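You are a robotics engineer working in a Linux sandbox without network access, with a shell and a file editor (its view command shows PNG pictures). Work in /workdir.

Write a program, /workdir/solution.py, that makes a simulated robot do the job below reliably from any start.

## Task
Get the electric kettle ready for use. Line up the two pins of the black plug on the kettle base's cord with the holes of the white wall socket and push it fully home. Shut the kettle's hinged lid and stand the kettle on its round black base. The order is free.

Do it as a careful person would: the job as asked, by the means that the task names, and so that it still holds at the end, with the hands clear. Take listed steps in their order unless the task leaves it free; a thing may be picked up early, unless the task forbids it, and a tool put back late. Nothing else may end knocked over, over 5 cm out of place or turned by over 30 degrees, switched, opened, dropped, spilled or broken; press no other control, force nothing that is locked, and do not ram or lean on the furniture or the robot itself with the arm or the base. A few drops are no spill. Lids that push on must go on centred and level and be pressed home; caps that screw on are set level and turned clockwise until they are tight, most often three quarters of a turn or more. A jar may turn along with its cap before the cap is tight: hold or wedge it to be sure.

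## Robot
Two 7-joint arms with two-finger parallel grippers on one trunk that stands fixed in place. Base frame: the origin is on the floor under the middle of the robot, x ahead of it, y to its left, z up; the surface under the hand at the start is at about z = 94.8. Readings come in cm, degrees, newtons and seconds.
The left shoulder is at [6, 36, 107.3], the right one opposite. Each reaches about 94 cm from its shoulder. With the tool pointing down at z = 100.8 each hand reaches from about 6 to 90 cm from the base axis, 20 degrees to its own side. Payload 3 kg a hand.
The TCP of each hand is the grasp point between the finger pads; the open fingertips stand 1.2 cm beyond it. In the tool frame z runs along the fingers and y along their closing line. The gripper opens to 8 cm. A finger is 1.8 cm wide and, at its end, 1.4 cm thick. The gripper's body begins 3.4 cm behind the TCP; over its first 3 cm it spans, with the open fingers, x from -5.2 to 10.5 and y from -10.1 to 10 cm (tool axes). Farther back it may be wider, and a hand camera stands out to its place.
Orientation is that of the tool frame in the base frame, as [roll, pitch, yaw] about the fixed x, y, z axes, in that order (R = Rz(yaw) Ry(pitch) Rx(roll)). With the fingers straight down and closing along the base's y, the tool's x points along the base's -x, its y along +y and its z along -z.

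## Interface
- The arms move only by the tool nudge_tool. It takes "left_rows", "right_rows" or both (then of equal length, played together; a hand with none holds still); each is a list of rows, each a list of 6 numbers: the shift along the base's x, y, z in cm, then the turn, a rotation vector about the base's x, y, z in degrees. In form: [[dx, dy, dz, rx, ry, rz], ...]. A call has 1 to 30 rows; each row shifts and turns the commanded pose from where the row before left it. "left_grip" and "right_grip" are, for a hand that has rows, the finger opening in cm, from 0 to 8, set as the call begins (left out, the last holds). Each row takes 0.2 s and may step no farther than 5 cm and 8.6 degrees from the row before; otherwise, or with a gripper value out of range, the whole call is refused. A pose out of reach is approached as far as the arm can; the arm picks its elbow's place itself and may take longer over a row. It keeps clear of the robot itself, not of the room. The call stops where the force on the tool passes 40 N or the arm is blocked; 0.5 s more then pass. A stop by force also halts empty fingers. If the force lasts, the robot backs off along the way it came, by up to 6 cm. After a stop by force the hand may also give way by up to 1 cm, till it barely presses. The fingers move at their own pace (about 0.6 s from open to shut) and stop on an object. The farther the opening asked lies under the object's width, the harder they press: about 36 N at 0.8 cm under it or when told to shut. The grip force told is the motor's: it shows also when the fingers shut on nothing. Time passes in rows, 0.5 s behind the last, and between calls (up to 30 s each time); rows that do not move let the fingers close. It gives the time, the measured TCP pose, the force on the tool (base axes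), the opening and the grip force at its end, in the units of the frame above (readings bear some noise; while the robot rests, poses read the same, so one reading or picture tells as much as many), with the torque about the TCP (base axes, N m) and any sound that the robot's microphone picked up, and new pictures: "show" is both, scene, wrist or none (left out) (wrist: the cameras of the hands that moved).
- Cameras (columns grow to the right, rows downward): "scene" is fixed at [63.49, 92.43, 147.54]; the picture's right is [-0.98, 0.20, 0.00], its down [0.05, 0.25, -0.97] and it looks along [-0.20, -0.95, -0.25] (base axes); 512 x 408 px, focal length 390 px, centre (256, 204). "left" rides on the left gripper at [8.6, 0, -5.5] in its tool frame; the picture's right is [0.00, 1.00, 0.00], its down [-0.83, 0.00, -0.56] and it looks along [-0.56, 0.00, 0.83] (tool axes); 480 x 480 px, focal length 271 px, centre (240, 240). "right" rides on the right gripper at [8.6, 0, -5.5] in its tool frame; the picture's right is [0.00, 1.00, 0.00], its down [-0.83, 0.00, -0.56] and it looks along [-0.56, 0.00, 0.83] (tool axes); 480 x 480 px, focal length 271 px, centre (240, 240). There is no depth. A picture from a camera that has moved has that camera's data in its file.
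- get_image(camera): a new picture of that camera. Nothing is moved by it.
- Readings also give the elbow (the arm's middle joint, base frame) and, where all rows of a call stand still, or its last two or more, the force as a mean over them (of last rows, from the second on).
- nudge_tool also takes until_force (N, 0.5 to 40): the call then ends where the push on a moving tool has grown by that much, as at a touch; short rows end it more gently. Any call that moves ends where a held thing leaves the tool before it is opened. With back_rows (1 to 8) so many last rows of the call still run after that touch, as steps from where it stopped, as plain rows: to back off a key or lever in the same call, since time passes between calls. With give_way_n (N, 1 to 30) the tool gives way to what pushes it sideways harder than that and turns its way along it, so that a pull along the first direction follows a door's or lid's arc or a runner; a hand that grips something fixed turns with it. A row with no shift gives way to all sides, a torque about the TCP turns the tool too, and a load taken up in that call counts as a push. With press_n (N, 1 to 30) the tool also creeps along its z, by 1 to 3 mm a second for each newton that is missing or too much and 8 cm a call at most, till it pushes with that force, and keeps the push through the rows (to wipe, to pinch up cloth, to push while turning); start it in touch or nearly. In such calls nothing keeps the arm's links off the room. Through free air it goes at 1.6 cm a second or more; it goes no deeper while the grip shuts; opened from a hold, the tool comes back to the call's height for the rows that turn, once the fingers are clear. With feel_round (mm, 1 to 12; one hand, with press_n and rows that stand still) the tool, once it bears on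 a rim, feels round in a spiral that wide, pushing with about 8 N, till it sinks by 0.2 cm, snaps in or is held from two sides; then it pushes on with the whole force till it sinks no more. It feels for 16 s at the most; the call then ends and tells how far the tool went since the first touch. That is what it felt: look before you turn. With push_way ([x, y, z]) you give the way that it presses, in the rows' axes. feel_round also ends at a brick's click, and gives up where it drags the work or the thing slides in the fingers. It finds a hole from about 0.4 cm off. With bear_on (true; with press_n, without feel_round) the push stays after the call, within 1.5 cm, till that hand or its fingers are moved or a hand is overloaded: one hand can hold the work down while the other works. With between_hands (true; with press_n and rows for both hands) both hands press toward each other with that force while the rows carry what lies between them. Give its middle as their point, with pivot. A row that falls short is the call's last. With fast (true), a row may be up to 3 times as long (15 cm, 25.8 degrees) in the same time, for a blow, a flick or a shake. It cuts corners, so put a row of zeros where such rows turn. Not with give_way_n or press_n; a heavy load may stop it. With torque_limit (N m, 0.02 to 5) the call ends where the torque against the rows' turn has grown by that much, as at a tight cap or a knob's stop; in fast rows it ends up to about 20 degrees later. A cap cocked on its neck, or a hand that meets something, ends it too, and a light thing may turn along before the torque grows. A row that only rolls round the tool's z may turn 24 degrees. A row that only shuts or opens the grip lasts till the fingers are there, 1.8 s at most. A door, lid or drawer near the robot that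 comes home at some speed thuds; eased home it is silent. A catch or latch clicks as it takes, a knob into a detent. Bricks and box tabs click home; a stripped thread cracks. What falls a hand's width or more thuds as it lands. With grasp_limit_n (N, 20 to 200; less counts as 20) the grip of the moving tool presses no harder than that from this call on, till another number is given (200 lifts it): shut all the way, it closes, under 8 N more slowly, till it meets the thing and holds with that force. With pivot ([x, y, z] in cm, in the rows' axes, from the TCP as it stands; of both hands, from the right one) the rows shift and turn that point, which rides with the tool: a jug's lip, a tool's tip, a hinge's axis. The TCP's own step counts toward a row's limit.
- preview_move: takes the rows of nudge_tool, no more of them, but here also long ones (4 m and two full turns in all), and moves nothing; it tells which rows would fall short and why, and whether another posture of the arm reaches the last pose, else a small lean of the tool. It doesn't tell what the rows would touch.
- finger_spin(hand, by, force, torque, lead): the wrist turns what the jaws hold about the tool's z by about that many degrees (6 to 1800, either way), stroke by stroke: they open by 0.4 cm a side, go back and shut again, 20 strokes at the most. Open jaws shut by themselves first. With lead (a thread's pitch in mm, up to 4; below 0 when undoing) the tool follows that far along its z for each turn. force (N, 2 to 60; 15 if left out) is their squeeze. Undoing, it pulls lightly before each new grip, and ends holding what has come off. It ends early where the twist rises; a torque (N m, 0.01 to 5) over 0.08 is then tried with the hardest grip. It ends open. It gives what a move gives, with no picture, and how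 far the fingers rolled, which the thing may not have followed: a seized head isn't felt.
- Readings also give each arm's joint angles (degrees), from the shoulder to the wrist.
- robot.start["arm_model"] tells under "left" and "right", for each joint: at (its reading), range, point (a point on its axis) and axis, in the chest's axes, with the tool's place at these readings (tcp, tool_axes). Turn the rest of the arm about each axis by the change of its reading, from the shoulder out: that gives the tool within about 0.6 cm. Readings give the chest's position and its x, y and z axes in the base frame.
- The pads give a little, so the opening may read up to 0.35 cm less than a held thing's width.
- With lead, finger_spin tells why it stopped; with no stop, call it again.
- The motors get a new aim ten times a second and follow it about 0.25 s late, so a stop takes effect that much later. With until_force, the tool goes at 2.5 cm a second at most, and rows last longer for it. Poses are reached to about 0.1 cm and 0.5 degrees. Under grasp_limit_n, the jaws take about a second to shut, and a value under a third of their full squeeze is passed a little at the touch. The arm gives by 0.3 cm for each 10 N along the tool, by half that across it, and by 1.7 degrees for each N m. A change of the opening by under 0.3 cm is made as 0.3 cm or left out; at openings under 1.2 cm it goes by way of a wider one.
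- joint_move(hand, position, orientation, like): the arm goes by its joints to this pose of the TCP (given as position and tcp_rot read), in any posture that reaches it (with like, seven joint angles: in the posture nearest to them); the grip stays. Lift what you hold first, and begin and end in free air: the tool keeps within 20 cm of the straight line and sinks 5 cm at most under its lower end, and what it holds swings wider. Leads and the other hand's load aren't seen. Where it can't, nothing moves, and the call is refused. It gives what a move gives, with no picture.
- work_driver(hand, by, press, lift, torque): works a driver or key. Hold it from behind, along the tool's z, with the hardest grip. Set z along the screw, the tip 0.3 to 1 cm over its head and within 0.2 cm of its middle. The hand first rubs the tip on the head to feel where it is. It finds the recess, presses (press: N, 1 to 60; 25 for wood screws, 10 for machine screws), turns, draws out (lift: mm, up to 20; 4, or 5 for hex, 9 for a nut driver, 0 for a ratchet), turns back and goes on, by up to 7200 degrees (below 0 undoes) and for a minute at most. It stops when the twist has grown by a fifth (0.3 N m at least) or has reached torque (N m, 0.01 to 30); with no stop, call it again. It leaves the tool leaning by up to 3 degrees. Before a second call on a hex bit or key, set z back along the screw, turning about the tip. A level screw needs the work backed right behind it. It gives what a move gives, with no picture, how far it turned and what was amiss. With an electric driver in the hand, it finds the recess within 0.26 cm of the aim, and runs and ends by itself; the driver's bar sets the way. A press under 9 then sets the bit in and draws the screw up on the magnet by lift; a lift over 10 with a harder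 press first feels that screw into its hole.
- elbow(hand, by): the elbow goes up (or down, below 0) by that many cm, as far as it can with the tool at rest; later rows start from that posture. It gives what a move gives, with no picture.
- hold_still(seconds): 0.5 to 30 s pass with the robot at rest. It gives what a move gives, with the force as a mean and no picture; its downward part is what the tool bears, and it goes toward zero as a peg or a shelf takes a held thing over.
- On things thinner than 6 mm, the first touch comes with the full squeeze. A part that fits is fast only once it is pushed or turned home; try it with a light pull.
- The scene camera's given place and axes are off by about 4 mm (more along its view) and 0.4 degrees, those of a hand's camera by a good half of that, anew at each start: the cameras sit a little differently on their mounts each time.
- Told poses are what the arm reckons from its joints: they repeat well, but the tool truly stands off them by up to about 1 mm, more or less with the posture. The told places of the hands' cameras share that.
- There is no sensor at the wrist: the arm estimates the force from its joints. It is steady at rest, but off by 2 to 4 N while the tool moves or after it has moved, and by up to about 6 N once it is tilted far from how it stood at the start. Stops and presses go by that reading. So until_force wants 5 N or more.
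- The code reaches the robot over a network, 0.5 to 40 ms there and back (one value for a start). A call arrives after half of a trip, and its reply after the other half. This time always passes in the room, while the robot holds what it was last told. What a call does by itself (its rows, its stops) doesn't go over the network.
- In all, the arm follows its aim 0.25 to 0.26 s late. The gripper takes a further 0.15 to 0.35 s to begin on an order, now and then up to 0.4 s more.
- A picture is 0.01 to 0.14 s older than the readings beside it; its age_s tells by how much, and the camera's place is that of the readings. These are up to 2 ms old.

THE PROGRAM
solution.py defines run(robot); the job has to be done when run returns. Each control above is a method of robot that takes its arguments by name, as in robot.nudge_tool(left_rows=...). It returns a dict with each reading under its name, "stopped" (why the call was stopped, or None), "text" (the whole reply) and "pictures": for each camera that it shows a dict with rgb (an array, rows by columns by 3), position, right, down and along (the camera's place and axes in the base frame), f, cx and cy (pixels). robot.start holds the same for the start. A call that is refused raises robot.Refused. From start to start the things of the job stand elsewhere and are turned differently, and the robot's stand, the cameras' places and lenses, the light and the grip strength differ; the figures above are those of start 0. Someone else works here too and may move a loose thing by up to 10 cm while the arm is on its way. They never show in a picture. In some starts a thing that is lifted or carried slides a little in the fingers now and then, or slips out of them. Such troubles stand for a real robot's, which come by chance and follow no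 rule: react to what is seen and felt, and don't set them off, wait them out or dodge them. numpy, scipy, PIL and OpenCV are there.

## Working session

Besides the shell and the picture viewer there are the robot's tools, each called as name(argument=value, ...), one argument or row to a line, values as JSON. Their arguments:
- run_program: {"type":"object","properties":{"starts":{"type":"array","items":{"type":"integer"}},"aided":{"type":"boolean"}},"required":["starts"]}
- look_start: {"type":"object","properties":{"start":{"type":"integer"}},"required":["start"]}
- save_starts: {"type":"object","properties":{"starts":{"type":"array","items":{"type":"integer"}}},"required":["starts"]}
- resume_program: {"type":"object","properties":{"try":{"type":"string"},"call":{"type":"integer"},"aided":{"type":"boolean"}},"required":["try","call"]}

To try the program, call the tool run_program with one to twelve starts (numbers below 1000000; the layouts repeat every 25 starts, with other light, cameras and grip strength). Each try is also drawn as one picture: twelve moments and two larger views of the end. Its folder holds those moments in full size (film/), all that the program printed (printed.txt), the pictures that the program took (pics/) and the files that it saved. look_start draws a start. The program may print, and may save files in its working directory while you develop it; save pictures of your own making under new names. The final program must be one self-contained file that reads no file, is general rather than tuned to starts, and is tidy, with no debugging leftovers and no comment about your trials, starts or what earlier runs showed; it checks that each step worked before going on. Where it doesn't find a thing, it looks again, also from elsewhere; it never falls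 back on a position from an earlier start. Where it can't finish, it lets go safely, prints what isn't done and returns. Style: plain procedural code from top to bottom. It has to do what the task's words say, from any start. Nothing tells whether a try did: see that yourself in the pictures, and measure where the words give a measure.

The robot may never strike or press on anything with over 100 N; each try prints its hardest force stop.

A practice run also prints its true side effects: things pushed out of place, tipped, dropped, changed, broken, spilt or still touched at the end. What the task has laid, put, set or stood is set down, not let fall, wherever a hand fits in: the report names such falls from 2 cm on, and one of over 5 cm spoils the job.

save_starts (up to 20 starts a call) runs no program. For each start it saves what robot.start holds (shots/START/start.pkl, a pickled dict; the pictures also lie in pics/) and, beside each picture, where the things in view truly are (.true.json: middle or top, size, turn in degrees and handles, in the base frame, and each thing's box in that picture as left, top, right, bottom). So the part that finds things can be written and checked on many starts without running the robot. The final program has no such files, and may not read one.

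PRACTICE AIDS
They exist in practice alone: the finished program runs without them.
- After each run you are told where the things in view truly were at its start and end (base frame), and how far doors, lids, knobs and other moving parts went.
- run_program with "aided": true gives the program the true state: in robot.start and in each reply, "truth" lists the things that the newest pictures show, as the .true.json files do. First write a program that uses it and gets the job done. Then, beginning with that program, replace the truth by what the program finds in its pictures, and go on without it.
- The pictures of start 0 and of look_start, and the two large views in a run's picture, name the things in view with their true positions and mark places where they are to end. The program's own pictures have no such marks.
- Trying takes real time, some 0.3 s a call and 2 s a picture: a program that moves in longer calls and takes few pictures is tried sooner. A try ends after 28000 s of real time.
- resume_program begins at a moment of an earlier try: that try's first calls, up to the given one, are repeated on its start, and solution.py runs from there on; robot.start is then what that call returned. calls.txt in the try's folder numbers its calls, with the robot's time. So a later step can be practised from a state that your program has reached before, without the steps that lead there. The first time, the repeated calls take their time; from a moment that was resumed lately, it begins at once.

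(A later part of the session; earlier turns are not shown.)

```bash
cd /workdir && cat src/c_look.py src/c2_shapes.py
```

```text
# ---------------------------------------------------------------- pictures

CAMERA_PLACE = np.array([8.6, 0, -5.5])
CAMERA_AXES = frame(np.array([-0.561, 0, 0.828]), Y)
MOUNTS = {}  # how far each hand's camera sits off its told place


def project(view, points):
    local = (points - view["at"]) @ view["axes"]
    return (view["centre"] + view["f"] * local[..., :2] / np.maximum(local[..., 2:], 0.1)).astype(np.float32)


def sample(view, points):
    """What the picture shows at these places; NaN where they are out of view or behind the fingers."""
    pixels = project(view, points)
    return ndimage.map_coordinates(view["light"], [pixels[..., 1], pixels[..., 0]], order=1, cval=np.nan)


def prepare(picture, camera, with_fingers=False):
    """A view: the camera's data and the picture's brightness, with the gripper blanked out."""
    axes = np.array([picture["right"], picture["down"], picture["along"]]).T
    view = dict(camera=camera, at=picture["position"] + axes @ MOUNTS.get(camera, 0 * X), axes=axes,
                f=picture["f"], centre=np.array([picture["cx"], picture["cy"]]) - 0.5)
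    light = cv2.GaussianBlur(np.asarray(picture["rgb"], np.float32), (0, 0), 0.7).max(2)
    if camera in HANDS and not with_fingers:
        half = reading(camera, "grip_width") / 2
        for side in (1, -1):
            finger = np.array([(x * width, side * (half + y), z) for x in (1, -1) for width, y, z in
                               ((0.95, 0, 1.3), (0.95, 1.5, 1.3), (0.95, 0, -1.2), (1.6, 1.0, -4), (1.6, 3.2, -4))])
            corners = project(dict(view, at=CAMERA_PLACE, axes=CAMERA_AXES), finger)
            cv2.fillConvexPoly(light, cv2.convexHull(corners.astype(np.int32)), np.nan)
    if camera in HANDS:
        light[int(picture["cy"] + 0.79 * picture["f"]):] = np.nan
    return dict(view, light=light)


def snap(robot, hand):
    """A picture from the hand's camera, once the arm has come to rest."""
    return prepare(rest(robot, hand, show="wrist")["pictures"][hand], hand, KNOWN["held"] is not None)


def look(robot, hand, target, distance, directions, count=9):
    """Pictures of the target from the first directions (azimuth, elevation) that the hand can reach."""
    views = []
    for azimuth, elevation in directions:
        back = heading(azimuth, elevation)
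        rolls = spin(back, np.arange(0, 360, 30)) @ frame(-back, heading(azimuth + 90)) @ CAMERA_AXES.T
        poses = [(target + distance * back - R @ CAMERA_PLACE, R) for R in rolls]
        posture, cost = cheapest([(hand, [pose], 0) for pose in poses if pose[0][2] > COUNTER + 9])[2:]
        if len(views) < count and cost < 70 and clearance(hand, posture)[0] > 3:
            travel(robot, hand, posture)
            views.append(snap(robot, hand))
    return views


# ---------------------------------------------------------------- shapes and their outlines
# A shape is an array of short pieces of rounded edges. Each has a place, a direction, the normals of the
# two faces that meet there (zero for a free tube), a radius, and a shade: 1 if it is darker than what lies
# behind it, -1 if lighter, 0 if it may be either.

def pieces(place, along, radius, shade=1, faces=(0 * X, 0 * X)):
    vectors = np.hstack(np.broadcast_arrays(place, along, *faces))
    return np.column_stack([vectors, np.broadcast_to(radius, len(vectors)), np.full(len(vectors), shade)])


def tube(start, end, radius, count, shade=1):
    place, along = np.linspace(start, end, count), unit(np.subtract(end, start))
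    return np.vstack([pieces(place, side * along, radius, shade) for side in (1, -1)])


def rim(centre, axis, radius, count, shade=1, rounding=0.0):
    """The edge of a round face that looks along the axis."""
    out = spin(axis, np.arange(count) * 360 / count) @ unit(np.cross(axis, Y))
    place = centre + (radius - rounding) * out - rounding * axis
    return pieces(place, np.cross(axis, out), rounding, shade, (out, axis))


def puck(radius, low, high, count):
    return np.vstack([rim(high * Z, Z, radius, count), rim(low * Z, -Z, radius, count)])


def box(half, rounding, count, shade=1):
    half, edges = np.diag(half - rounding), []
    for i in range(3):
        for a in (half[i - 1], -half[i - 1]):
            for b in (half[i - 2], -half[i - 2]):
                k = np.concatenate([[-1, -1], np.linspace(-1, 1, count), [1, 1]])[:, None]
                out = unit(unit(a) + np.outer([-1.7, -0.6] + [0] * count + [0.6, 1.7], unit(half[i])))
                edges.append(pieces(a + b + k * half[i], np.cross(out, unit(b)), rounding, shade, (out, unit(b))))
    return np.vstack(edges)


def outline(view, shape, p, R):
    """Points of the outline in this view, the ways across it from dark to light, and which are part of it."""
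    place = np.asarray(p)[..., None, :] + shape[:, :3] @ R.T
    across = np.cross(shape[:, 3:6] @ R.T, place - view["at"])
    nearness = np.minimum(0.7, shape[:, 12:13] / norm(across, axis=-1, keepdims=True))
    across, radius = unit(across), shape[:, 12:13] / np.sqrt(1 - nearness ** 2)
    first, second = (np.sum(across * (shape[:, i:i + 3] @ R.T), -1) for i in (6, 9))
    across *= np.where(first + second < 0, -1, 1)[..., None]
    return place + radius * across, np.where(shape[:, 13:] < 0, -across, across), first * second >= 0


def match(views, shape, p, R, slack):
    """How well the pictures show the outline, from 0 to 1, for one place or many."""
    total, count = 0.0, 0.0
    for view in views:
        point, across, shown = outline(view, shape, p, R)
        dark, light = (sample(view, point + k * across) for k in (-slack, slack))
        contrast = np.tanh(3 * np.log((light + 8) / (dark + 8)))
        contrast = np.where(shape[:, 13], contrast, np.abs(contrast))
        total += np.nansum(shown * np.maximum(contrast, -0.3), -1) / shown.sum(-1)
        count += np.sum(shown * np.where(np.isnan(contrast), 0.4, 1), -1) / shown.sum(-1)
    return total / count


def fit(views, shape, pose, reaches, give, loose=0.1):
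    """Draw the outline to the edges within ever smaller reaches (pixels); gives the pose and the mended views.

    give tells how far the pose may well shift and turn, loose how far a camera may sit off its told place.
    """
    p, R = pose
    cameras = sorted({view["camera"] for view in views})
    give = np.concatenate([give[:3], np.radians(give[3:])] + [[0.7 if c == "scene" else loose] * 3 for c in cameras])
    moved = np.zeros(len(give))
    for far in reaches:
        steps, half = np.linspace(-far, far, 21), max(0.8, far / 12)
        rows, gaps, weights = [], [], []
        for view in views:
            own = slice(6 + 3 * cameras.index(view["camera"]), 9 + 3 * cameras.index(view["camera"]))
            view = dict(view, at=view["at"] + view["axes"] @ moved[own])
            point, across, shown = outline(view, shape, p, R)
            point, across = point[shown], across[shown]
            pixel = norm(point - view["at"], axis=1, keepdims=True) / view["f"]
            dark, light = (sample(view, point + (steps + k)[:, None, None] * pixel * across) for k in (-half, half))
            edge = np.nan_to_num((light - dark) / np.sqrt(light + dark + 16))
            edge = np.where(shape[shown, 13], np.maximum(edge, 0), np.abs(edge))
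            liking = (np.sqrt(edge) * np.exp(-(steps / far) ** 2)[:, None]).argmax(0)
            near = edge ** 3 * (np.abs(steps[:, None] - steps[liking]) <= 1.9 * half) + 1e-9
            row = np.zeros((len(point), len(give)))
            row[:, :3], row[:, 3:6], row[:, own] = across, np.cross(point - p, across), -across @ view["axes"]
            rows.append(row / pixel)
            gaps.append(steps @ near / near.sum(0))
            weights.append(np.tanh(2 * edge[liking, np.arange(len(point))]) ** 2)
        rows, gaps, weights = (np.concatenate(part) for part in (rows, gaps, weights))
        step = np.zeros(len(give))
        for _ in range(4):
            trust = weights / (0.3 + (0.25 * far) ** 2 + (gaps - rows @ step) ** 2)
            pull = rows.T * trust
            step = np.linalg.solve(pull @ rows + np.diag(give ** -2), pull @ gaps - moved / give ** 2)
        moved += step
        p, R = p + step[:3], Rot.from_rotvec(step[3:6]).as_matrix() @ R
    seen = [dict(view, at=view["at"] + view["axes"] @ moved[6:].reshape(-1, 3)[cameras.index(view["camera"])])
            for view in views]
    return (p, R), seen


def best_places(views, shape, centre, span, step, count, R=np.eye(3)):
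    """The places on a level grid round the centre where a shape matches best."""
    x, y = np.meshgrid(np.arange(-span[0], span[0], step), np.arange(-span[1], span[1], step))
    grid = centre + np.stack([x, y, 0 * x], -1)
    score = match(views, shape, grid, R, 0.8 * step)
    peaks = score == ndimage.maximum_filter(score, 5)
    return grid[peaks][np.argsort(-score[peaks])[:count]]


# The kettle's frame: origin under the middle of its foot, x toward the handle.
KETTLE_BODY = np.vstack([rim(19.6 * Z, -Z, 5.85, 28), rim(19.6 * Z, Z, 5.85, 14), rim(1.2 * Z, -Z, 7.62, 28, -1),
                         tube(3 * Z, 17 * Z, np.linspace(7.44, 6.1, 7), 7, 0)])
KETTLE_HANDLE = np.vstack([tube([7.5, 0, 17.9], [10.3, 0, 17.9], 1.15, 4), tube([12.3, 0, 15], [12.7, 0, 7], 1.05, 7),
                           tube([10.3, 0, 4.3], [8.6, 0, 3.7], 1.1, 2)])
KETTLE = np.vstack([KETTLE_BODY, KETTLE_HANDLE])
HANDLE_BEND = pieces(np.array([10.3, 0, 17.7]), spin(heading(180, 18), np.linspace(-60, 60, 14)) @ Y, 1.17)
KETTLE_CLOSE = np.vstack([tube([12.29, 0, 14.5], [12.71, 0, 7.5], 1.06, 14), rim(1.5 * Z, -Z, 7.69, 60, -1),
                          tube(2 * Z, 17 * Z, np.linspace(7.67, 6.19, 14), 14, 0)])
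OPEN_LID = np.vstack([rim(np.array([5.3, 0, 25.9]), side * heading(0, 8), 5.85, 24) for side in (1, -1)])
HANDLE_WIDTH = 2.4
LEVER_AZIMUTH = -62
BRACED = np.array([8.05, 0, 17.05]), frame(-X - Z, X - Z)  # the tool on the handle, for carrying
PINCHED = np.array([9.0, 0, 18.0]), frame(-Z, X)           # the tool on the handle, for turning

# The base's origin is where the kettle stands on it; the socket's is between its holes.
BASE = np.vstack([puck(8.92, -1.7, 0.5, 48)] + [rim(-0.1 * Z, side * Z, 7.9, 36, 0) for side in (1, -1)])
HOLES = np.vstack([rim(y * Y, side * X, 0.28, 10) for y in (-0.95, 0.95) for side in (1, -1)])

# The plug's frame: origin in the middle of its body, the pins toward -z, the cord toward -y.
PLUG_LUMP = puck(2.0, -1.1, 1.1, 16)
PLUG_HALF = np.array([1.76, 1.96, 1.15])
PLUG_WIDTH = 2 * PLUG_HALF[0]
PLUG_BODY = box(PLUG_HALF, 0.48, 6)
PLUG_EDGES = box(PLUG_HALF, 0.48, 9, 0)
PLUG_STUB = tube([0, -2.3, 0.1], [0, -3.2, 0.1], 0.55, 5)
PLUG_PINS = np.vstack([tube([x, 0, -1.5], [x, 0, -2.9], 0.22, 9, 0) for x in (-0.95, 0.95)])
PIN_TIPS = np.vstack([rim(np.array([x, 0, -3.1]), -Z, 0.22, 10, 0, 0.22) for x in (-0.95, 0.95)])
PLUG = np.vstack([PLUG_BODY, PLUG_STUB])
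SEATED = frame(-X, -Y)  # the plug's axes in the socket


# ---------------------------------------------------------------- finding things

def first_of(found):
    return max(found, key=lambda entry: entry[0])


def measure_mount(view, hand):
    """How far the hand's camera sits off its told place, by where the dark pads meet the white fingers."""
    half = reading(hand, "grip_width") / 2
    seams = []
    for side in (1, -1):
        corner = np.array([0.88, side * (half + 0.92), -0.445])
        seams += [pieces(corner + np.linspace(0.2 * way, 1.5 * way, 10), sense * side * way, 0)
                  for way, sense in ((Z, -1), (-X, 1))]
    seams = np.vstack(seams)
    seen = fit([view], seams, tool_pose(hand), (20, 14, 9, 6, 4, 2), [0.001] * 6, 0.3)[1]
    if match(seen, seams, *tool_pose(hand), 0.08) > 0.5:
        MOUNTS[hand] = (seen[0]["at"] - view["at"]) @ view["axes"]


def kettle_in(views, centre, span):
    """How well the kettle matches at its likeliest pose near the centre, that pose, and the mended views."""
    found, turns = [], spin(Z, np.arange(0, 360, 4))
    for p in best_places(views, KETTLE_BODY, centre, span, 1.0, 4):
        (p, upright), seen = fit(views, KETTLE_BODY, (p, np.eye(3)), (10, 6, 3), [3, 3, 0.5, 2, 2, 0.01])
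        R = upright @ turns[np.argmax([match(seen, KETTLE_HANDLE, p, upright @ R, 0.6) for R in turns])]
        pose, seen = fit(views, KETTLE, (p, R), (4, 3, 2, 2), [3, 3, 0.3, 1, 1, 20])
        found.append((match(seen, KETTLE, *pose, 0.35), pose, seen))
    return first_of(found)


def base_in(views, centre, span):
    """How well the base matches at its likeliest place, on the counter or on something flat, and that place."""
    starts = [p for up in (1.7, 3.5)
              for p in best_places(views, BASE, np.append(centre[:2], COUNTER + up), span, 0.7, 4)]
    found = []
    for _ in range(2):
        for p in starts:
            pose, seen = fit(views, BASE, (p, np.eye(3)), (6, 4, 3, 2), [3, 3, 1, 1, 1, 0.01])
            found.append((match(seen, BASE, *pose, 0.3), pose[0]))
        starts = first_of(found)[1] + 0.6 * (np.argwhere(np.ones((3, 3, 3))) - 1)
    return first_of(found)


def socket_in(views):
    """The likeliest place of two small dark holes side by side in a bright face."""
    grid = np.moveaxis(np.mgrid[82:108:0.4, -55:15:0.19, COUNTER + 3:COUNTER + 20:0.25], 0, -1)
    ring = cv2.circle(np.zeros((11, 11), np.uint8), (5, 5), 5, 1)
    score = 0
    for view in views:
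        light = np.nan_to_num(view["light"]) + 1
        low, high = cv2.erode(light, ring), cv2.dilate(light, ring)
        spots = cv2.dilate(np.clip(2 * low - high - light, 0, 50), np.ones((4, 4)))
        spot = np.nan_to_num(sample(dict(view, light=spots), grid))
        score = score + np.sqrt(np.minimum(spot[:, 10:], spot[:, :-10]))
    p = grid[np.unravel_index(score.argmax(), score.shape)] + 0.95 * Y
    pose, seen = fit(views, HOLES, (p, np.eye(3)), (4, 3, 2), [1, 1, 1, 0.01, 0.01, 0.01])
    return match(seen, HOLES, *pose, 0.25), pose[0]


def unhidden(view, part, p, R):
    """The pieces of a part of the plug that its body does not hide."""
    rays = part[:, :3] + np.linspace(0.3, 5, 16)[:, None, None] * unit((view["at"] - p) @ R - part[:, :3])
    return part[~np.all(np.abs(rays) < PLUG_HALF, -1).any(0)]


def resting_height(R):
    """How high the middle of the plug's body is over the surface that it rests on."""
    return max(np.abs(R[2]) @ PLUG_HALF, 3.1 * R[2, 2] + 0.95 * abs(R[2, 0]))


def plug_likeness(views, p, R):
    """How well the body, the cord's stub and the pins show, and how well the plug could rest like that."""
    score = (match(views, PLUG_BODY, p, R, 0.15) + match(views, PLUG_EDGES, p, R, 0.1)) / 2 + 0.1 * R[2, 2]
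    for view in views:
        for part, chance in ((PLUG_STUB, 0.2), (PLUG_PINS, 0.35)):
            shown = unhidden(view, part, p, R)
            if len(shown):
                score += (match([view], shown, p, R, 0.13) - chance) * len(shown) / len(part) / len(views) / 2
    afloat = p[2] - resting_height(R) - COUNTER
    return score - np.clip(abs(afloat) / 2 - 0.05, 0, 0.2) - max(0, -afloat - 0.5)


def plug_in_views(views, centre, span):
    """Fit the plug's body from many first guesses; then see on which faces its cord and its pins are."""
    bodies = []
    for yaw in range(0, 180, 20):
        for R in spin(Z, yaw) @ np.concatenate([spin(X, [0, 25, -25, 50, -50]), spin(Y, [30, -30, 60, -60])]):
            for p in best_places(views, PLUG_BODY, np.append(centre[:2], COUNTER + 2.8), span, 0.5, 2, R):
                pose, seen = fit(views, PLUG_BODY, (p, R), (7, 5, 4, 3, 2), [2, 2, 2, 30, 30, 30])
                bodies.append((match(seen, PLUG_BODY, *pose, 0.15) + match(seen, PLUG_EDGES, *pose, 0.1), pose))
    found = []
    while bodies and len(found) < 40:
        p, R = first_of(bodies)[1]
        bodies = [(score, pose) for score, pose in bodies
                  if abs(pose[1][:, 2] @ R[:, 2]) < 0.93 or norm(pose[0] - p) > 1]
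        for turned in R @ np.concatenate([spin(Z, np.arange(0, 360, 90)) @ spin(X, flip) for flip in (0, 180)]):
            pose, seen = fit(views, PLUG, (p, turned), (4, 3, 2), [1, 1, 1, 10, 10, 10])
            found.append((plug_likeness(seen, *pose), pose))
    print("plug total", np.sort([f[0] for f in found])[:-3:-1], "up", first_of(found)[1][1][2])
    return first_of(found)


def spot_kettle(views):
    """Search the whole counter within reach for the kettle."""
    KNOWN["kettle"] = kettle_in(views, np.array([55, 0, COUNTER]), (40, 50))[1]


def note_kettle(pose, views):
    """Keep the kettle's pose, squared up with the counter if it stands there, and whether its lid is open."""
    p, R = pose
    if abs(p[2] - COUNTER) < 0.6 and tilt_of(R) < 2:
        p, R = np.append((p + 12 * R[:, 2])[:2], COUNTER), spin(Z, azimuth_of(R[:, 0]))
    KNOWN["kettle"], KNOWN["lid open"] = (p, R), match(views, OPEN_LID, *pose, 0.4) > 0.3


def find_kettle(robot):
    """Look at the kettle from several sides."""
    for turn in (0, 20, -20):
        at, views = KNOWN["kettle"][0], []
        hands = (KNOWN["hand"], other_hand(KNOWN["hand"])) if at[0] < 55 else ("right",)
        for hand in hands:
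            side = np.sign(ARMS[hand]["point"][0][1])
            directions = [(side * azimuth + turn, 50) for azimuth in (95, 30, 150, 120, 180, 215)]
            views += look(robot, hand, at + 14 * Z, 38, directions, 4 // len(hands))
        if len(views) > 1:
            score, pose, seen = kettle_in(views, at, (18, 18))
            if score > 0.45 and min(match([view], KETTLE, *pose, 0.35) for view in seen) > 0.25:
                return note_kettle(pose, seen)
        views = views[-1:] + look(robot, "right", np.array([50, -5, COUNTER + 10]), 50, [(200, 75), (260, 65)])
        spot_kettle(views + [prepare(rest(robot, "right", show="scene")["pictures"]["scene"], "scene")])
    raise Trouble("the kettle is not to be seen")


def survey(robot):
    """Search the back of the counter for the socket and the base."""
    for y in (-16, -34, 2):
        middle = np.array([82, y, COUNTER + 3])
        views = look(robot, "right", middle, 40, [(160, 42), (185, 55), (215, 42), (190, 82)])
        if len(views) > 1:
            (holes, socket), (disc, base) = socket_in(views), base_in(views, middle, (22, 32))
            if holes > 0.5 and disc > 0.42:
                KNOWN["socket"], KNOWN["base"] = socket, base
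                return
    raise Trouble("the socket and the base are not to be seen")


def find_base(robot):
    for distance in (27, 38, 45):
        views = look(robot, "right", KNOWN["base"], distance, [(165, 45), (225, 50), (195, 75), (140, 55)], 3)
        if len(views) > 1:
            score, base = base_in(views, KNOWN["base"], (distance - 14, distance - 14))
            if score > 0.42:
                KNOWN["base"] = base
                return
    raise Trouble("the base is not to be seen")


def spot_plug(views, tried):
    """Places of black lumps within the cord's reach of the base, the likeliest first."""
    places = best_places(views, PLUG_LUMP, np.append(KNOWN["base"][:2], COUNTER + 2.7), (32, 32), 0.6, 80)
    core = places[:, None] + 0.9 * np.vstack([np.eye(3), -np.eye(3)])
    shade = np.array([sample(view, core).mean(1) / np.nanpercentile(view["light"], 5) for view in views])
    black = (np.sum(shade < 2.2, 0) > 1) & (np.sum(shade > 2.2, 0) < len(views) / 5)
    away = norm(places - KNOWN["base"], axis=1)
    return [p for p in places[black & (away > 9) & (away < 32)] if all(norm(p - place) > 4 for place in tried)]


def find_plug(robot):
    """Look closely at one likely place after another."""
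    rest(robot, "right", 1, grip=8)
    middle = np.array([KNOWN["socket"][0] - 20, KNOWN["socket"][1], COUNTER + 2])
    views = look(robot, "right", middle, 36, [(130, 55), (185, 50), (240, 55), (190, 85)])
    tried, found = [], [(0, None)]
    while views and len(tried) < 5 and first_of(found)[0] < 0.65:
        places = spot_plug(views, tried)
        if not places:
            break
        directions = [(190, 88), (130, 50), (185, 42), (245, 50), (160, 65), (215, 65)]
        close = look(robot, "right", places[0], 19, directions, 4)
        if len(close) > 1:
            found.append(plug_in_views(close, places[0], (4.5, 4.5)))
        tried.append(places[0])
        views += close
    if first_of(found)[0] < 0.57:
        raise Trouble("the plug is not to be seen")
    return first_of(found)[1]


def plug_gap(robot, distance=20, directions=((180, 35), (215, 25), (150, 25), (200, 45), (165, 45), (195, 20))):
    """How far the plug stands out of the socket; infinite if it is not in it."""
    home = KNOWN["socket"] - 1.25 * X
    views = look(robot, "right", home, distance, directions, 3)
    if len(views) < 2:
        raise Trouble("the socket is not to be seen")
    pose, seen = fit(views, PLUG, (home - 0.4 * X, SEATED), (14, 10, 6, 4, 3, 2), [1, 0.3, 0.3, 3, 3, 3])
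    print("plug_gap", match(seen, PLUG, *pose, 0.15), home - pose[0], turn_between(SEATED, pose[1]))
    if match(seen, PLUG, *pose, 0.15) < 0.5 or norm((pose[0] - home)[1:]) > 0.8:
        return np.inf
    return home[0] - pose[0][0]


def refit(view, shape, pose, slack):
    """A thing's pose from one close view, given about where it is, and how well it matches."""
    pixels = view["f"] / norm(pose[0] + pose[1] @ shape[:, :3].mean(0) - view["at"])
    reaches = np.geomspace(5 * slack * pixels, 2, 7)
    pose = fit([view], shape, pose, reaches, [0.3, 0.3, 0.3, 4, 4, 4], 0.001)[0]
    return match([view], shape, *pose, slack), pose


def confirm(thing, place, seen):
    """Have a thing sought anew if it is not seen at its place, unless that very place has now been found twice."""
    again = KNOWN["doubted"] is not None and norm(place - KNOWN["doubted"]) < 0.6
    KNOWN["doubted"] = None
    if not seen and not again:
        KNOWN["doubted"] = place
        raise Trouble("the %s has been moved" % thing)


def check_kettle(robot, hand):
    score, (p, R) = refit(snap(robot, hand), KETTLE, KNOWN["kettle"], 0.3)
    confirm("kettle", on_kettle(8, 15), score > 0.3 and norm(p + 15 * R[:, 2] - on_kettle(0, 15)) < 1.6)


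def check_plug(robot, hand, plug):
    score, (p, _) = refit(snap(robot, hand), PLUG_EDGES, plug, 0.1)
    confirm("plug", plug[0], score > 0.35 and norm(p - plug[0]) < 0.9)


def held_plug_in(view, plug, R):
    """The plug between the pads of a tool with the axes R, where it may have slid, pitched or turned flat."""
    found = []
    flat = spin(plug[1][:, 1], angle_about(plug[1][:, 1], plug[1][:, 0], R[:, 1])) @ plug[1]
    askew = reading(view["camera"], "grip_width") > PLUG_WIDTH + 0.2
    give = [0.5, 0.3, 0.5, 2, 6, 5] if askew else [0.5, 0.2, 0.5, 0.3, 6, 0.3]
    for off in np.random.default_rng(0).normal(size=(300, 5)) * np.linspace(0.2, 2.4, 300)[:, None]:
        rolled = plug[1] @ spin(Y, 6 * off[4]) if askew else flat
        guess = plug[0] + R @ (off[:3] * [0.25, 0.06, 0.25]), spin(R[:, 1], 9 * off[3]) @ rolled
        shape = np.vstack([PLUG_EDGES, unhidden(view, PLUG_PINS, *guess), unhidden(view, PIN_TIPS, *guess)])
        pose = fit([view], shape, guess, (8, 6, 4, 3, 2, 2), give, 0.001)[0]
        odd = (norm(pose[0] - plug[0]) / 6) ** 2 + (norm(turn_between(rolled, pose[1])) / 120) ** 2
        found.append((match([view], shape, *pose, 0.035) - odd, pose))
    return first_of(found)


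def plug_before_socket(robot, hand, held, socket):
    """The plug's pose in the tool's frame, and the socket's place from the same picture if its holes show."""
    view, tool = snap(robot, hand), tool_pose(hand)
    holes = fit([view], HOLES, (socket, np.eye(3)), (14, 10, 6, 4, 2, 2), [0.3, 1, 1, 0.01, 0.01, 0.01], 0.001)[0]
    score, plug = held_plug_in(view, compose(tool, held), tool[1])
    if score < .6 or match([view], HOLES, *holes, 0.15) < .9: print("plug_before_socket", score, match([view], HOLES, *holes, 0.15), holes[0] - KNOWN["socket"])
    if score < 0.25:
        raise Trouble("the plug is not to be made out between the fingers")
    return compose(invert(tool), plug), holes[0] if match([view], HOLES, *holes, 0.15) > 0.75 else socket


def kettle_grasp(robot, hand):
    """The tool's pose in the frame of the held kettle, which may have slid and swung since it was grasped."""
    view, (p, R) = snap(robot, hand), tool_pose(hand)
    shape, bend = (part - np.pad(BRACED[0], (0, 11)) for part in (KETTLE_CLOSE, HANDLE_BEND))
    hangs = (0, 0, 0.1), (-4, 0, 0.1), (-4, 0, 0.5), (-12, 0, 0.5), (-2, 1.4, 0.3), (0, 2.2, 0.3)
    found = []
    for roll in (0, -10, 10, -20, 20):
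        for pitch, sunk, slide in hangs:
            guess = p - sunk * Z, R @ BRACED[1].T @ spin(X, roll) @ spin(Y, pitch)
            pose = fit([view], shape, guess, (30, 20, 14, 10, 7, 5, 3, 3), [slide] * 3 + [5] * 3, 0.001)[0]
            found.append((match([view], shape, *pose, 0.1) - min(0.12, 0.2 * norm(pose[0] - p)), pose))
    slid = first_of([(score + match([view], bend, *pose, 0.4) / 4, norm(pose[0] - p)) for score, pose in found])[1]
    score, pose = first_of(found)
    kettle = shifted(pose, -pose[1] @ BRACED[0])
    if score < 0.55 or tilt_of(kettle[1]) > 2.5 or norm(pose[0] - p) > .3: print("kettle_grasp", score, (p - kettle[0]) @ kettle[1], tilt_of(kettle[1]))
    if score < 0.42 or slid > 1.3 or reading(hand, "grip_width") < HANDLE_WIDTH - 0.12:
        raise Trouble("the kettle is slipping")
    return compose(invert(kettle), (p, R))
```

```bash
cd /workdir && cat L.sh sm.sh lib.py build.sh rs.sh src/z_debug.py; sh L.sh runs/034_start574 40 200 220 | head -120
```

```text
awk -v a=$2 -v b=$3 '($1>=a && $1<=b) || ($1=="##" && $2>=a && $2<=b)' runs/$1/log.txt | sed -E 's/^([0-9]+) [0-9.]+ ([a-z_]+>)*([a-z_]+>[a-z_]+) /\1 \3 /; s/, /,/g' | cut -c1-${4:-170}
for d in $(ls -d runs/* | tail -$1); do echo "== $d: $(grep '^##' $d/log.txt | grep -E "${2:-.}" | cut -c4-${3:-130} | sed 's/  */ /g; s/\[ /[/g; s/ \]/]/g; s/\(\.[0-9][0-9]\)[0-9]*/\1/g; s/\.\([] ]\)/\1/g' | tr '\n' '|')"; done
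import pickle, json, os, glob, numpy as np, cv2
def load(s):
    d=pickle.load(open(f'shots/{s}/start.pkl','rb'))
    T={}
    for c in ['scene','right','left']:
        for t in json.load(open(f'shots/{s}/pics/000_{c}.true.json'))['things']:
            n=t['name']
            if 'top' in t: n+=' top'
            T.setdefault(n,dict(t))
            T[n]['box_'+c]=t.get('box')
    return d,T
def starts():
    return sorted(int(x) for x in os.listdir('shots') if os.path.exists(f'shots/{x}/start.pkl'))
def sheet(ims,cols,name,labels=None):
    h=max(i.shape[0] for i in ims); w=max(i.shape[1] for i in ims)
    rows=(len(ims)+cols-1)//cols
    S=np.zeros((rows*h,cols*w,3),np.uint8)
    for k,i in enumerate(ims):
        if i.ndim==2: i=np.dstack([i]*3)
        i=np.ascontiguousarray(i)
        if labels is not None: cv2.putText(i,str(labels[k]),(4,16),0,0.55,(255,255,0),2)
        S[k//cols*h:k//cols*h+i.shape[0],k%cols*w:k%cols*w+i.shape[1]]=i
    cv2.imwrite(name,S[:,:,::-1])
def proj(p,X):
    X=np.asarray(X,float)-p['position']
    z=X@p['along']
    return np.stack([p['cx']+p['f']*(X@p['right'])/z,p['cy']+p['f']*(X@p['down'])/z],-1)
def rect(p,z,x0,x1,y0,y1,res):
    xs=np.arange(x0,x1,res); ys=np.arange(y0,y1,res)
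    X,Y=np.meshgrid(xs,ys,indexing='ij')
    uv=proj(p,np.stack([X,Y,np.full_like(X,z)],-1)).astype(np.float32)-0.5
    return cv2.remap(p['rgb'],uv[...,0],uv[...,1],cv2.INTER_CUBIC)
def gam(im,g=0.6):
    return (255*(im/255.)**g).astype(np.uint8)
def pics(run):
    out=[]
    for f in sorted(glob.glob(run+'/pics/*.png')):
        p=json.load(open(f[:-4]+'.json')) if os.path.exists(f[:-4]+'.json') else {}
        for k in ['position','right','down','along']:
            if k in p: p[k]=np.array(p[k])
        p['rgb']=cv2.imread(f)[:,:,::-1].copy(); p['name']=os.path.basename(f)[:-4]; out.append(p)
    return out
def crop(im,u,v,r,size=480,g=0.6):
    M=np.array([[2*r/size,0,u-r+r/size-.5],[0,2*r/size,v-r+r/size-.5]])
    return gam(cv2.warpAffine(im,M,(size,size),flags=cv2.INTER_CUBIC|cv2.WARP_INVERSE_MAP),g)
def ray(p,u,v):
    d=p['along']+p['right']*(u-p['cx'])/p['f']+p['down']*(v-p['cy'])/p['f']; return d/np.linalg.norm(d)
def hit(p,u,v,val,ax=2):
    d=ray(p,u,v); return p['position']+d*(val-p['position'][ax])/d[ax]
def plane(p,o,a,b,ra,rb,res,grid=1.0,g=.7):
    A,B=np.meshgrid(np.arange(*ra,res),np.arange(*rb,res)[::-1])
    uv=proj(p,np.asarray(o)+A[...,None]*np.asarray(a)+B[...,None]*np.asarray(b)).astype(np.float32)-.5
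    im=gam(cv2.remap(p['rgb'],uv[...,0],uv[...,1],cv2.INTER_CUBIC),g).copy()
    for x in np.arange(np.ceil(ra[0]/grid)*grid,ra[1],grid):
        for y in np.arange(np.ceil(rb[0]/grid)*grid,rb[1],grid):
            c=(int(round((x-ra[0])/res)),im.shape[0]-1-int(round((y-rb[0])/res)))
            cv2.circle(im,c,2 if x%5==0 and y%5==0 else 1 if x%5==0 or y%5==0 else 0,(255,0,0) if x!=0 and y!=0 else (0,255,0),-1)
    return im
def shots(run):
    S=pickle.load(open('runs/'+run+'/shots.pkl','rb'))
    for s in S: s['rgb']=cv2.imdecode(s.pop('png'),1)
    return S
def show(run,ns,cols=3,size=400,g=.7,name='v/a.png'):
    S=[s for s in shots(run) if s['n'] in ns]
    sheet([cv2.resize(gam(s['rgb'],g),(size,size),interpolation=cv2.INTER_AREA) for s in S],cols,name,['%d %s'%(s['n'],s['cam']) for s in S])
cat src/a_head.py src/b_arm.py src/c_look.py src/c2_shapes.py src/e_job.py src/y_check.py src/z_debug.py > solution.py
sh build.sh; cat src/x_init.py >> solution.py; printf '\ndef MAIN(robot):\n    init(robot); %s\n' "$1" >> solution.py


# ---- development harness (not part of the final program)
import pickle, traceback, inspect
TRUTH = {}
_run = run
class Spy:
    def __init__(s, robot):
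        s.r = robot; s.start = robot.start; s.Refused = robot.Refused; s.n = 0; s.shots = []; s.log = open('log.txt', 'w')
        s.seen(robot.start, 'start', {})
    def seen(s, r, name, kw):
        st = [f.function for f in inspect.stack(0)[2:]]
        st = [f for f in st[:st.index('run')] if f not in ('nudge', 'rest', 'call', 'g', 'attempt')][::-1] if 'run' in st else []
        tr = r.get('truth') or []
        for t in tr: TRUTH[t['name'] + ('top' if 'top' in t else 'centre')] = t
        if 'clock' in r: s.last = {k: v for k, v in r.items() if k not in ('pictures', 'text', 'truth')}
        for c, p in (r.get('pictures') or {}).items():
            q = {k: v for k, v in p.items() if k != 'rgb'}
            q.update(png=cv2.imencode('.png', p['rgb'])[1], cam=c, n=s.n, stack=st, truth=dict(TRUTH), fresh=[t['name'] for t in tr], reading=s.last)
            s.shots.append(q)
        h = kw.get('hand') or ('left' if 'left_rows' in kw else 'right')
        if 'clock' in r:
            extra = ' '.join('%s%s/%s/%s' % (t['name'][-4:], t['centre'], t['yaw'], t['tilt']) for t in tr if t['name'] in ('kettle', 'kettle plug'))
            print(s.n, r['clock'], '>'.join(st), h[0], r[h + '_position'], np.round(r[h + '_joint angles']).astype(int).tolist(), 'F', r[h + '_force'], 'M', r[h + '_torque'], 'w', r[h + '_grip_width'], r.get('heard') or '', (r['stopped'] or '')[:90], extra, file=s.log, flush=True)
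    def __getattr__(s, name):
        def call(**kw):
            s.n += 1
            try: r = getattr(s.r, name)(**kw)
            except s.Refused:
                s.n -= 1; print('REFUSED', {k: np.round(v, 1).tolist() for k, v in kw.items() if k in ('position', 'like')}); raise
            s.seen(r, name, kw); return r
        return call
def run(robot):
    np.set_printoptions(precision=2, suppress=True)
    spy = Spy(robot)
    global print
    import builtins
    def print(*a, **k):
        if 'file' not in k: builtins.print('##', spy.n, *a, file=spy.log, flush=True)
        if 'file' in k or LOUD: builtins.print(*a, **k)
    try:
        MAIN(spy)
    except Exception:
        print(traceback.format_exc()); builtins.print('CRASH')
    finally:
        pickle.dump(spy.shots, open('shots.pkl', 'wb'))
MAIN = _run
LOUD = Falseawk: fatal: cannot open file `runs/runs/034_start574/log.txt' for reading: No such file or directory
```

```bash
cd /workdir && sh L.sh 034_start574 55 150 200; cat runs/034_start574/printed.txt | head -30; ls runs/034_start574
```

```text
55 look>snap r [71.06,-17.98,123.27] [23,26,4,63,-36,96,-74] F [-1.6,-0.3,1.1] M [-0.03,-0.14,0.02] w 7.99   
56 travel>take_posture r [65.55,2.8,107.1] [25,31,22,80,-47,78,-71] F [-1.8,0.3,-0.5] M [-0.15,-0.19,0.03] w 7.99   
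57 look>snap r [65.55,2.79,107.1] [25,31,22,80,-47,78,-71] F [-1.8,0.4,-0.4] M [-0.16,-0.18,0.02] w 7.99   
58 travel>take_posture r [65.69,1.97,106.3] [27,31,14,78,-28,76,8] F [-0.4,0.3,-0.8] M [-0.08,-0.03,0.08] w 7.99   
59 travel>take_posture r [66.42,2.16,107.42] [30,31,5,75,-9,74,87] F [-0.7,-2.2,0.0] M [0.01,0.08,0.08] w 7.99   
60 look>snap r [66.42,2.17,107.45] [30,31,5,75,-9,74,87] F [-0.4,-2.3,0.7] M [0.08,0.08,0.1] w 7.99   
61 travel>take_posture r [64.03,-0.58,106.91] [24,17,9,100,-12,51,34] F [-0.6,-0.7,-1.8] M [0.21,-0.07,0.1] w 7.99   
62 look>snap r [64.02,-0.59,106.94] [24,17,9,100,-12,51,34] F [-0.9,-0.5,-1.7] M [0.2,-0.11,0.1] w 7.99   
63 travel>take_posture r [69.66,-5.93,106.2] [-2,38,26,72,19,81,1] F [-2.8,-2.0,-1.4] M [0.24,-0.19,-0.36] w 7.99   
64 look>snap r [69.61,-5.88,106.17] [-2,38,26,73,19,81,1] F [-2.4,-1.9,-0.8] M [0.23,-0.21,-0.31] w 7.99   
## 64 plug total [0.79 0.58] up [-0.03 -0.04  1.  ]
65 travel>take_posture r [66.76,-2.21,104.42] [-1,42,36,70,2,84,-50] F [-2.1,-3.5,-1.0] M [0.38,-0.36,-0.27] w 7.99   
66 travel>take_posture r [65.53,0.36,104.39] [-2,46,48,66,-17,88,-101] F [-2.3,-2.9,-1.7] M [0.35,-0.22,0.02] w 7.99   
67 travel>take_posture r [67.38,-0.56,101.47] [-1,57,63,62,-51,97,-201] F [-1.5,-3.0,-2.7] M [0.26,-0.23,-0.02] w 7.99   
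68 check_plug>snap r [67.38,-0.58,101.48] [-1,57,63,62,-51,97,-201] F [-1.6,-3.0,-2.7] M [0.29,-0.23,-0.04] w 7.99   
69 grasp_plug>pick_plug r [67.38,-0.58,101.48] [-1,57,63,62,-51,97,-201] F [-1.6,-3.1,-2.7] M [0.29,-0.24,-0.03] w 4.39   
70 reach>glide r [68.38,-0.42,100.66] [1,59,61,58,-52,98,-202] F [-0.8,-0.8,-2.8] M [-0.12,-0.03,0.03] w 4.39   
71 reach>glide r [68.29,-0.43,99.75] [0,59,61,60,-52,97,-202] F [1.1,-1.3,0.1] M [0.14,0.26,-0.04] w 4.39  stopped in row 4 (right hand): the force on the tool changed by as much as was asked; the  
72 pick_plug>glide r [67.49,-0.61,101.43] [-1,57,62,62,-51,97,-201] F [-0.2,-1.5,-0.4] M [0.18,0.08,-0.16] w 4.39   
73 grasp_plug>pick_plug r [67.39,-0.59,101.43] [-1,56,62,62,-51,97,-201] F [0.1,-1.4,-0.8] M [0.24,0.13,-0.15] w 3.8   
74 reach>glide r [68.35,-0.36,100.66] [1,59,61,58,-51,98,-203] F [-1.7,-3.3,0.4] M [0.18,-0.29,0.26] w 3.8   
75 reach>glide r [68.3,-0.64,98.28] [0,59,60,62,-51,95,-201] F [-0.2,-1.0,2.1] M [0.22,-0.06,0.1] w 3.8   
76 pick_plug>take r [68.32,-0.62,98.28] [0,59,60,62,-51,95,-202] F [0.1,-0.5,2.2] M [0.24,-0.05,0.13] w 3.56   
77 follow>take_posture r [67.55,-0.58,100.75] [-2,58,64,62,-52,97,-201] F [0.2,-1.0,-3.0] M [0.11,0.06,0.0] w 3.56   
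78 follow>take_posture r [69.36,-3.7,101.09] [-7,54,61,69,-50,90,-190] F [-2.6,0.9,-2.0] M [0.02,0.06,-0.1] w 3.56   
79 follow>take_posture r [71.25,-6.84,101.33] [-12,49,59,76,-49,81,-179] F [-1.7,0.3,-1.2] M [-0.12,-0.06,-0.14] w 3.56   
80 follow>take_posture r [73.06,-10.02,101.58] [-18,46,58,82,-49,72,-169] F [-2.5,-1.1,-2.2] M [0.07,-0.04,0.27] w 3.56   
81 follow>take_posture r [75.04,-13.18,101.87] [-21,42,56,86,-48,63,-159] F [-2.8,1.1,-1.9] M [-0.15,-0.02,-0.1] w 3.56   
82 follow>take_posture r [76.86,-16.32,102.08] [-25,40,54,91,-50,54,-148] F [-3.0,0.0,-4.6] M [-0.11,-0.31,-0.06] w 3.56   
83 follow>take_posture r [78.71,-19.54,102.36] [-30,40,54,93,-53,45,-137] F [-3.6,0.4,-1.8] M [-0.15,-0.08,-0.07] w 3.56   
84 follow>take_posture r [80.1,-19.78,102.53] [-28,38,50,95,-61,36,-130] F [-4.2,-1.3,-0.7] M [-0.07,-0.05,0.08] w 3.56   
85 follow>take_posture r [81.44,-20.06,102.71] [-27,38,46,95,-71,29,-122] F [-3.6,-1.1,-1.2] M [0.03,0.01,0.18] w 3.56   
86 follow>take_posture r [82.84,-20.34,102.84] [-23,38,40,93,-84,23,-109] F [-5.3,-2.8,-0.1] M [0.03,-0.21,0.12] w 3.56   
87 follow>take_posture r [84.24,-20.7,103.01] [-21,40,38,90,-101,20,-93] F [-4.7,-2.1,-1.3] M [0.18,0.14,0.23] w 3.56   
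88 follow>take_posture r [85.7,-21.02,103.25] [-18,41,33,85,-121,19,-74] F [-2.2,-1.0,-1.9] M [-0.18,0.07,0.05] w 3.56   
89 follow>take_posture r [87.14,-21.2,103.31] [-16,43,32,82,-137,22,-58] F [-4.5,0.0,-0.8] M [-0.24,0.08,-0.08] w 3.56   
90 follow>take_posture r [88.54,-21.56,103.47] [-15,45,33,81,-153,28,-45] F [-6.0,0.0,-1.2] M [0.13,0.03,0.13] w 3.56   
91 plug_before_socket>snap r [88.53,-21.55,103.48] [-15,45,33,81,-153,28,-46] F [-6.1,0.1,-1.4] M [0.09,0.04,0.11] w 3.56   
## 91 plug_before_socket 0.5970025276536022 0.9998941421508789 [ 0.1  -0.07 -0.06]
92 follow>take_posture r [88.65,-21.51,103.61] [-13,44,29,79,-148,24,-48] F [-3.0,-0.8,-3.2] M [0.08,0.0,0.05] w 3.56   
93 follow>take_posture r [88.75,-21.55,103.76] [-12,44,28,78,-143,21,-52] F [-4.0,-0.5,-2.3] M [-0.15,-0.06,0.0] w 3.56   
94 follow>take_posture r [88.89,-21.5,103.96] [-9,44,24,76,-136,17,-56] F [-2.6,-1.0,-1.5] M [-0.16,-0.13,0.01] w 3.56   
95 follow>take_posture r [88.99,-21.49,104.16] [-8,44,22,75,-127,14,-63] F [-2.9,-1.0,-1.8] M [-0.22,-0.11,0.05] w 3.56   
96 follow>take_posture r [89.18,-21.49,104.3] [-8,44,20,74,-119,13,-71] F [-2.8,-1.5,-2.9] M [-0.1,-0.31,0.05] w 3.56   
97 insert_plug>glide r [89.3,-21.48,104.52] [-6,44,17,74,-107,11,-81] F [-5.9,0.3,-3.2] M [-0.12,-0.33,-0.19] w 3.56   
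98 plug_before_socket>snap r [89.28,-21.48,104.48] [-6,44,17,74,-107,11,-81] F [-4.2,0.4,-2.5] M [-0.14,-0.13,-0.07] w 3.56   
99 insert_plug>glide r [90.27,-21.44,104.43] [-6,46,18,71,-104,10,-84] F [-4.9,0.0,-2.3] M [-0.27,-0.26,-0.07] w 3.56   
100 insert_plug>glide r [90.58,-21.48,104.48] [-6,47,18,70,-104,10,-85] F [-1.2,-0.3,-1.9] M [-0.13,-0.04,-0.07] w 3.56  stopped in row 6 (right hand): the force on the tool changed by as much as was 
## 100 went [ 0.28 -0.04  0.02] [-1.2 -0.3 -1.9]
101 fetch_plug>insert_plug r [91.04,-21.48,103.96] [-5,48,16,69,-100,10,-88] F [-7.7,2.4,0.0] M [-0.31,0.08,0.18] w 3.56   
## 101 FEEL clock: 183.9
102 fetch_plug>glide r [89.33,-22.02,103.82] [-5,44,15,74,-107,10,-79] F [-0.8,-2.3,0.8] M [0.08,0.1,0.02] w 3.56   
103 follow>take_posture r [88.66,-21.75,103.64] [-7,43,19,76,-119,13,-69] F [0.0,-2.4,-0.6] M [0.17,0.11,0.01] w 3.56   
104 follow>take_posture r [87.92,-21.54,103.52] [-12,43,26,79,-129,17,-63] F [-0.5,-1.1,-1.0] M [-0.13,-0.04,-0.02] w 3.56   
105 follow>take_posture r [87.19,-21.24,103.35] [-15,43,32,82,-137,22,-58] F [-1.0,-1.5,-1.4] M [0.05,0.01,0.1] w 3.56   
106 follow>take_posture r [85.76,-21.01,103.14] [-17,41,33,85,-121,19,-74] F [-1.8,-1.1,-0.8] M [0.02,-0.04,-0.11] w 3.56   
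107 follow>take_posture r [84.35,-20.67,103.02] [-22,40,38,89,-103,20,-92] F [-3.3,-1.9,-2.1] M [0.17,-0.17,-0.03] w 3.56   
108 follow>take_posture r [82.93,-20.38,102.86] [-24,39,42,93,-84,24,-109] F [-2.4,-1.6,-0.9] M [-0.09,-0.34,-0.07] w 3.56   
109 follow>take_posture r [81.53,-20.07,102.69] [-27,39,46,95,-72,30,-121] F [-0.6,-2.6,1.8] M [0.06,0.15,0.25] w 3.56   
110 follow>take_posture r [80.15,-19.85,102.46] [-28,38,50,95,-60,36,-130] F [-0.2,-1.4,-0.3] M [0.27,0.13,0.03] w 3.56   
111 follow>take_posture r [78.79,-19.56,102.32] [-30,39,53,94,-53,45,-136] F [-0.6,0.3,-2.4] M [-0.08,-0.25,0.03] w 3.56   
112 follow>take_posture r [76.87,-16.37,102.05] [-26,41,55,91,-51,54,-148] F [-1.6,-1.9,-2.6] M [0.26,-0.39,0.17] w 3.56   
113 follow>take_posture r [75.04,-13.28,101.81] [-22,42,56,87,-49,63,-158] F [-1.0,-2.9,-1.9] M [0.24,-0.14,0.02] w 3.56   
114 follow>take_posture r [73.13,-10.1,101.5] [-17,45,57,82,-48,72,-169] F [-1.4,-1.9,-1.1] M [0.15,-0.39,0.15] w 3.56   
115 follow>take_posture r [71.22,-6.89,101.38] [-12,48,57,76,-47,80,-180] F [-1.4,-2.7,-2.1] M [0.09,-0.24,0.06] w 3.56   
116 follow>take_posture r [69.41,-3.75,101.07] [-7,53,60,70,-49,89,-190] F [-0.5,-1.5,-2.4] M [-0.1,-0.07,0.19] w 3.56   
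## 116 TROUBLE plug_in the pins did not go into the holes
117 set_down>glide r [69.52,-3.74,99.62] [-7,54,60,71,-50,88,-190] F [1.1,1.6,1.1] M [-0.43,-0.02,0.26] w 3.56  stopped in row 10 (right hand): the force on the tool changed by as much as was asked; t
118 back_off>release r [69.41,-3.71,99.61] [-7,53,60,71,-50,87,-190] F [0.0,2.0,0.0] M [-0.44,0.01,0.26] w 4.75   
119 back_off>glide r [69.56,-2.71,108.45] [0,51,59,57,-47,98,-194] F [-0.7,-1.9,-2.9] M [-0.03,0.05,0.08] w 4.75   
120 travel>take_posture r [78.43,-12.09,107.76] [-8,50,58,68,-76,88,-102] F [-1.0,1.5,-1.2] M [-0.21,0.07,0.06] w 4.75   
121 travel>take_posture r [84.06,-17.49,109.55] [-15,49,58,78,-106,78,-11] F [-1.5,0.6,-0.7] M [-0.14,0.15,-0.01] w 4.75   
122 look>snap r [84.0,-17.49,109.59] [-15,49,58,78,-105,78,-11] F [-0.9,1.3,-0.3] M [-0.16,0.2,-0.01] w 4.75   
123 travel>take_posture r [84.86,-24.54,111.14] [-37,45,61,84,-59,40,-16] F [-2.2,1.2,-2.6] M [-0.33,-0.32,-0.16] w 4.75   
124 look>snap r [84.9,-24.54,111.16] [-36,45,61,84,-59,40,-16] F [-1.0,0.7,-2.7] M [-0.3,-0.19,-0.06] w 4.75   
125 travel>take_posture r [85.89,-17.56,111.7] [-6,49,44,56,-60,71,66] F [1.5,-1.6,-0.8] M [-0.01,0.1,-0.05] w 4.75   
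126 look>snap r [85.86,-17.58,111.66] [-6,49,44,56,-60,71,66] F [0.4,-1.7,0.1] M [0.09,0.1,0.06] w 4.75   
## 126 plug_gap 0.11754027775355748 [-1.48 -0.01  0.02] [-1.52 -5.54 -5.93]
127 grasp_plug>find_plug r [85.86,-17.58,111.66] [-6,49,44,56,-60,71,66] F [0.4,-1.7,0.1] M [0.06,0.09,0.08] w 7.95   
128 travel>take_posture r [66.26,-12.37,120.97] [-21,26,58,75,-22,90,84] F [-1.1,-0.6,-2.1] M [0.15,-0.06,-0.03] w 7.95   
129 look>snap r [66.28,-12.4,120.95] [-21,26,58,75,-22,90,84] F [-1.3,-1.2,-1.9] M [0.15,-0.1,0.0] w 7.95   
130 travel>take_posture r [59.98,-22.73,119.79] [-20,-6,32,107,3,72,7] F [-0.4,0.6,-0.5] M [-0.05,-0.05,0.0] w 7.95   
131 look>snap r [59.99,-22.71,119.77] [-20,-6,32,107,3,72,7] F [-0.3,0.6,-0.5] M [-0.05,-0.03,0.01] w 7.95   
132 travel>take_posture r [68.04,-31.91,120.94] [-27,13,35,84,-7,85,-52] F [-2.1,-0.4,-1.8] M [-0.22,0.13,-0.03] w 7.95   
133 look>snap r [68.01,-31.89,120.95] [-27,13,35,84,-7,85,-52] F [-2.1,-0.4,-2.1] M [-0.17,0.13,0.02] w 7.95   
134 travel>take_posture r [69.1,-18.87,123.12] [-18,10,47,92,-45,72,-91] F [1.2,-2.9,-1.3] M [0.15,0.09,0.04] w 7.95   
135 look>snap r [69.09,-18.85,123.14] [-18,10,47,92,-45,72,-90] F [1.2,-2.7,-1.2] M [0.17,0.12,0.01] w 7.95   
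136 travel>take_posture r [65.0,-4.66,107.08] [10,37,40,75,-50,98,-48] F [-0.6,-2.0,-1.1] M [0.15,-0.13,0.25] w 7.95   
137 look>snap r [65.0,-4.67,107.08] [10,37,40,75,-50,98,-49] F [-0.6,-2.2,-1.1] M [0.15,-0.14,0.22] w 7.95   
138 travel>take_posture r [65.03,-4.9,106.64] [12,36,33,71,-37,97,8] F [-0.6,-0.3,-1.9] M [-0.16,0.05,0.02] w 7.95   
139 travel>take_posture r [65.36,-4.56,107.16] [15,36,25,67,-24,96,65] F [-2.0,0.3,-1.9] M [-0.26,-0.05,0.18] w 7.95   
140 look>snap r [65.34,-4.55,107.15] [15,36,25,67,-24,96,65] F [-2.1,0.4,-2.0] M [-0.25,-0.08,0.2] w 7.95   
141 travel>take_posture r [62.76,-3.29,106.39] [13,19,18,96,-3,65,46] F [-1.2,-1.8,-2.5] M [0.11,0.0,0.02] w 7.95   
142 travel>take_posture r [61.41,-11.04,106.53] [4,2,19,124,18,34,28] F [-2.4,-0.7,-1.5] M [0.04,-0.16,0.05] w 7.95   
143 look>snap r [61.42,-11.04,106.52] [4,2,19,124,18,34,28] F [-2.3,-0.6,-1.3] M [0.06,-0.18,0.04] w 7.95   
144 travel>take_posture r [64.81,-11.01,106.58] [-4,13,23,108,29,55,16] F [-1.4,-0.1,-2.4] M [0.03,-0.31,-0.23] w 7.95   
145 travel>take_posture r [67.01,-15.85,104.9] [-13,28,23,92,39,79,6] F [-1.5,-2.1,-1.3] M [0.31,-0.11,-0.21] w 7.95   
146 look>snap r [67.08,-15.92,104.87] [-13,28,23,92,39,79,7] F [-1.5,-2.2,-2.7] M [0.34,0.0,-0.2] w 7.95   
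## 146 plug total [0.49 0.42] up [-0.14 -0.36  0.92]
147 travel>take_posture r [72.44,-12.61,107.08] [2,27,12,86,31,68,80] F [-1.3,0.2,-3.0] M [-0.14,-0.14,-0.09] w 7.95   
148 look>snap r [72.43,-12.62,107.09] [2,27,12,86,31,68,80] F [-1.3,0.2,-2.9] M [-0.13,-0.14,-0.09] w 7.95   
149 travel>take_posture r [70.03,-6.17,107.49] [21,28,7,79,-10,72,80] F [-0.7,-1.1,-1.6] M [0.08,-0.07,0.0] w 7.95   
150 look>snap r [70.02,-6.16,107.46] [21,28,7,79,-10,72,80] F [-0.7,-1.1,-1.8] M [0.08,-0.05,0.03] w 7.95   
calls.txt
film
film.png
log.txt
pics
printed.txt
shots.pkl
solution.py
```

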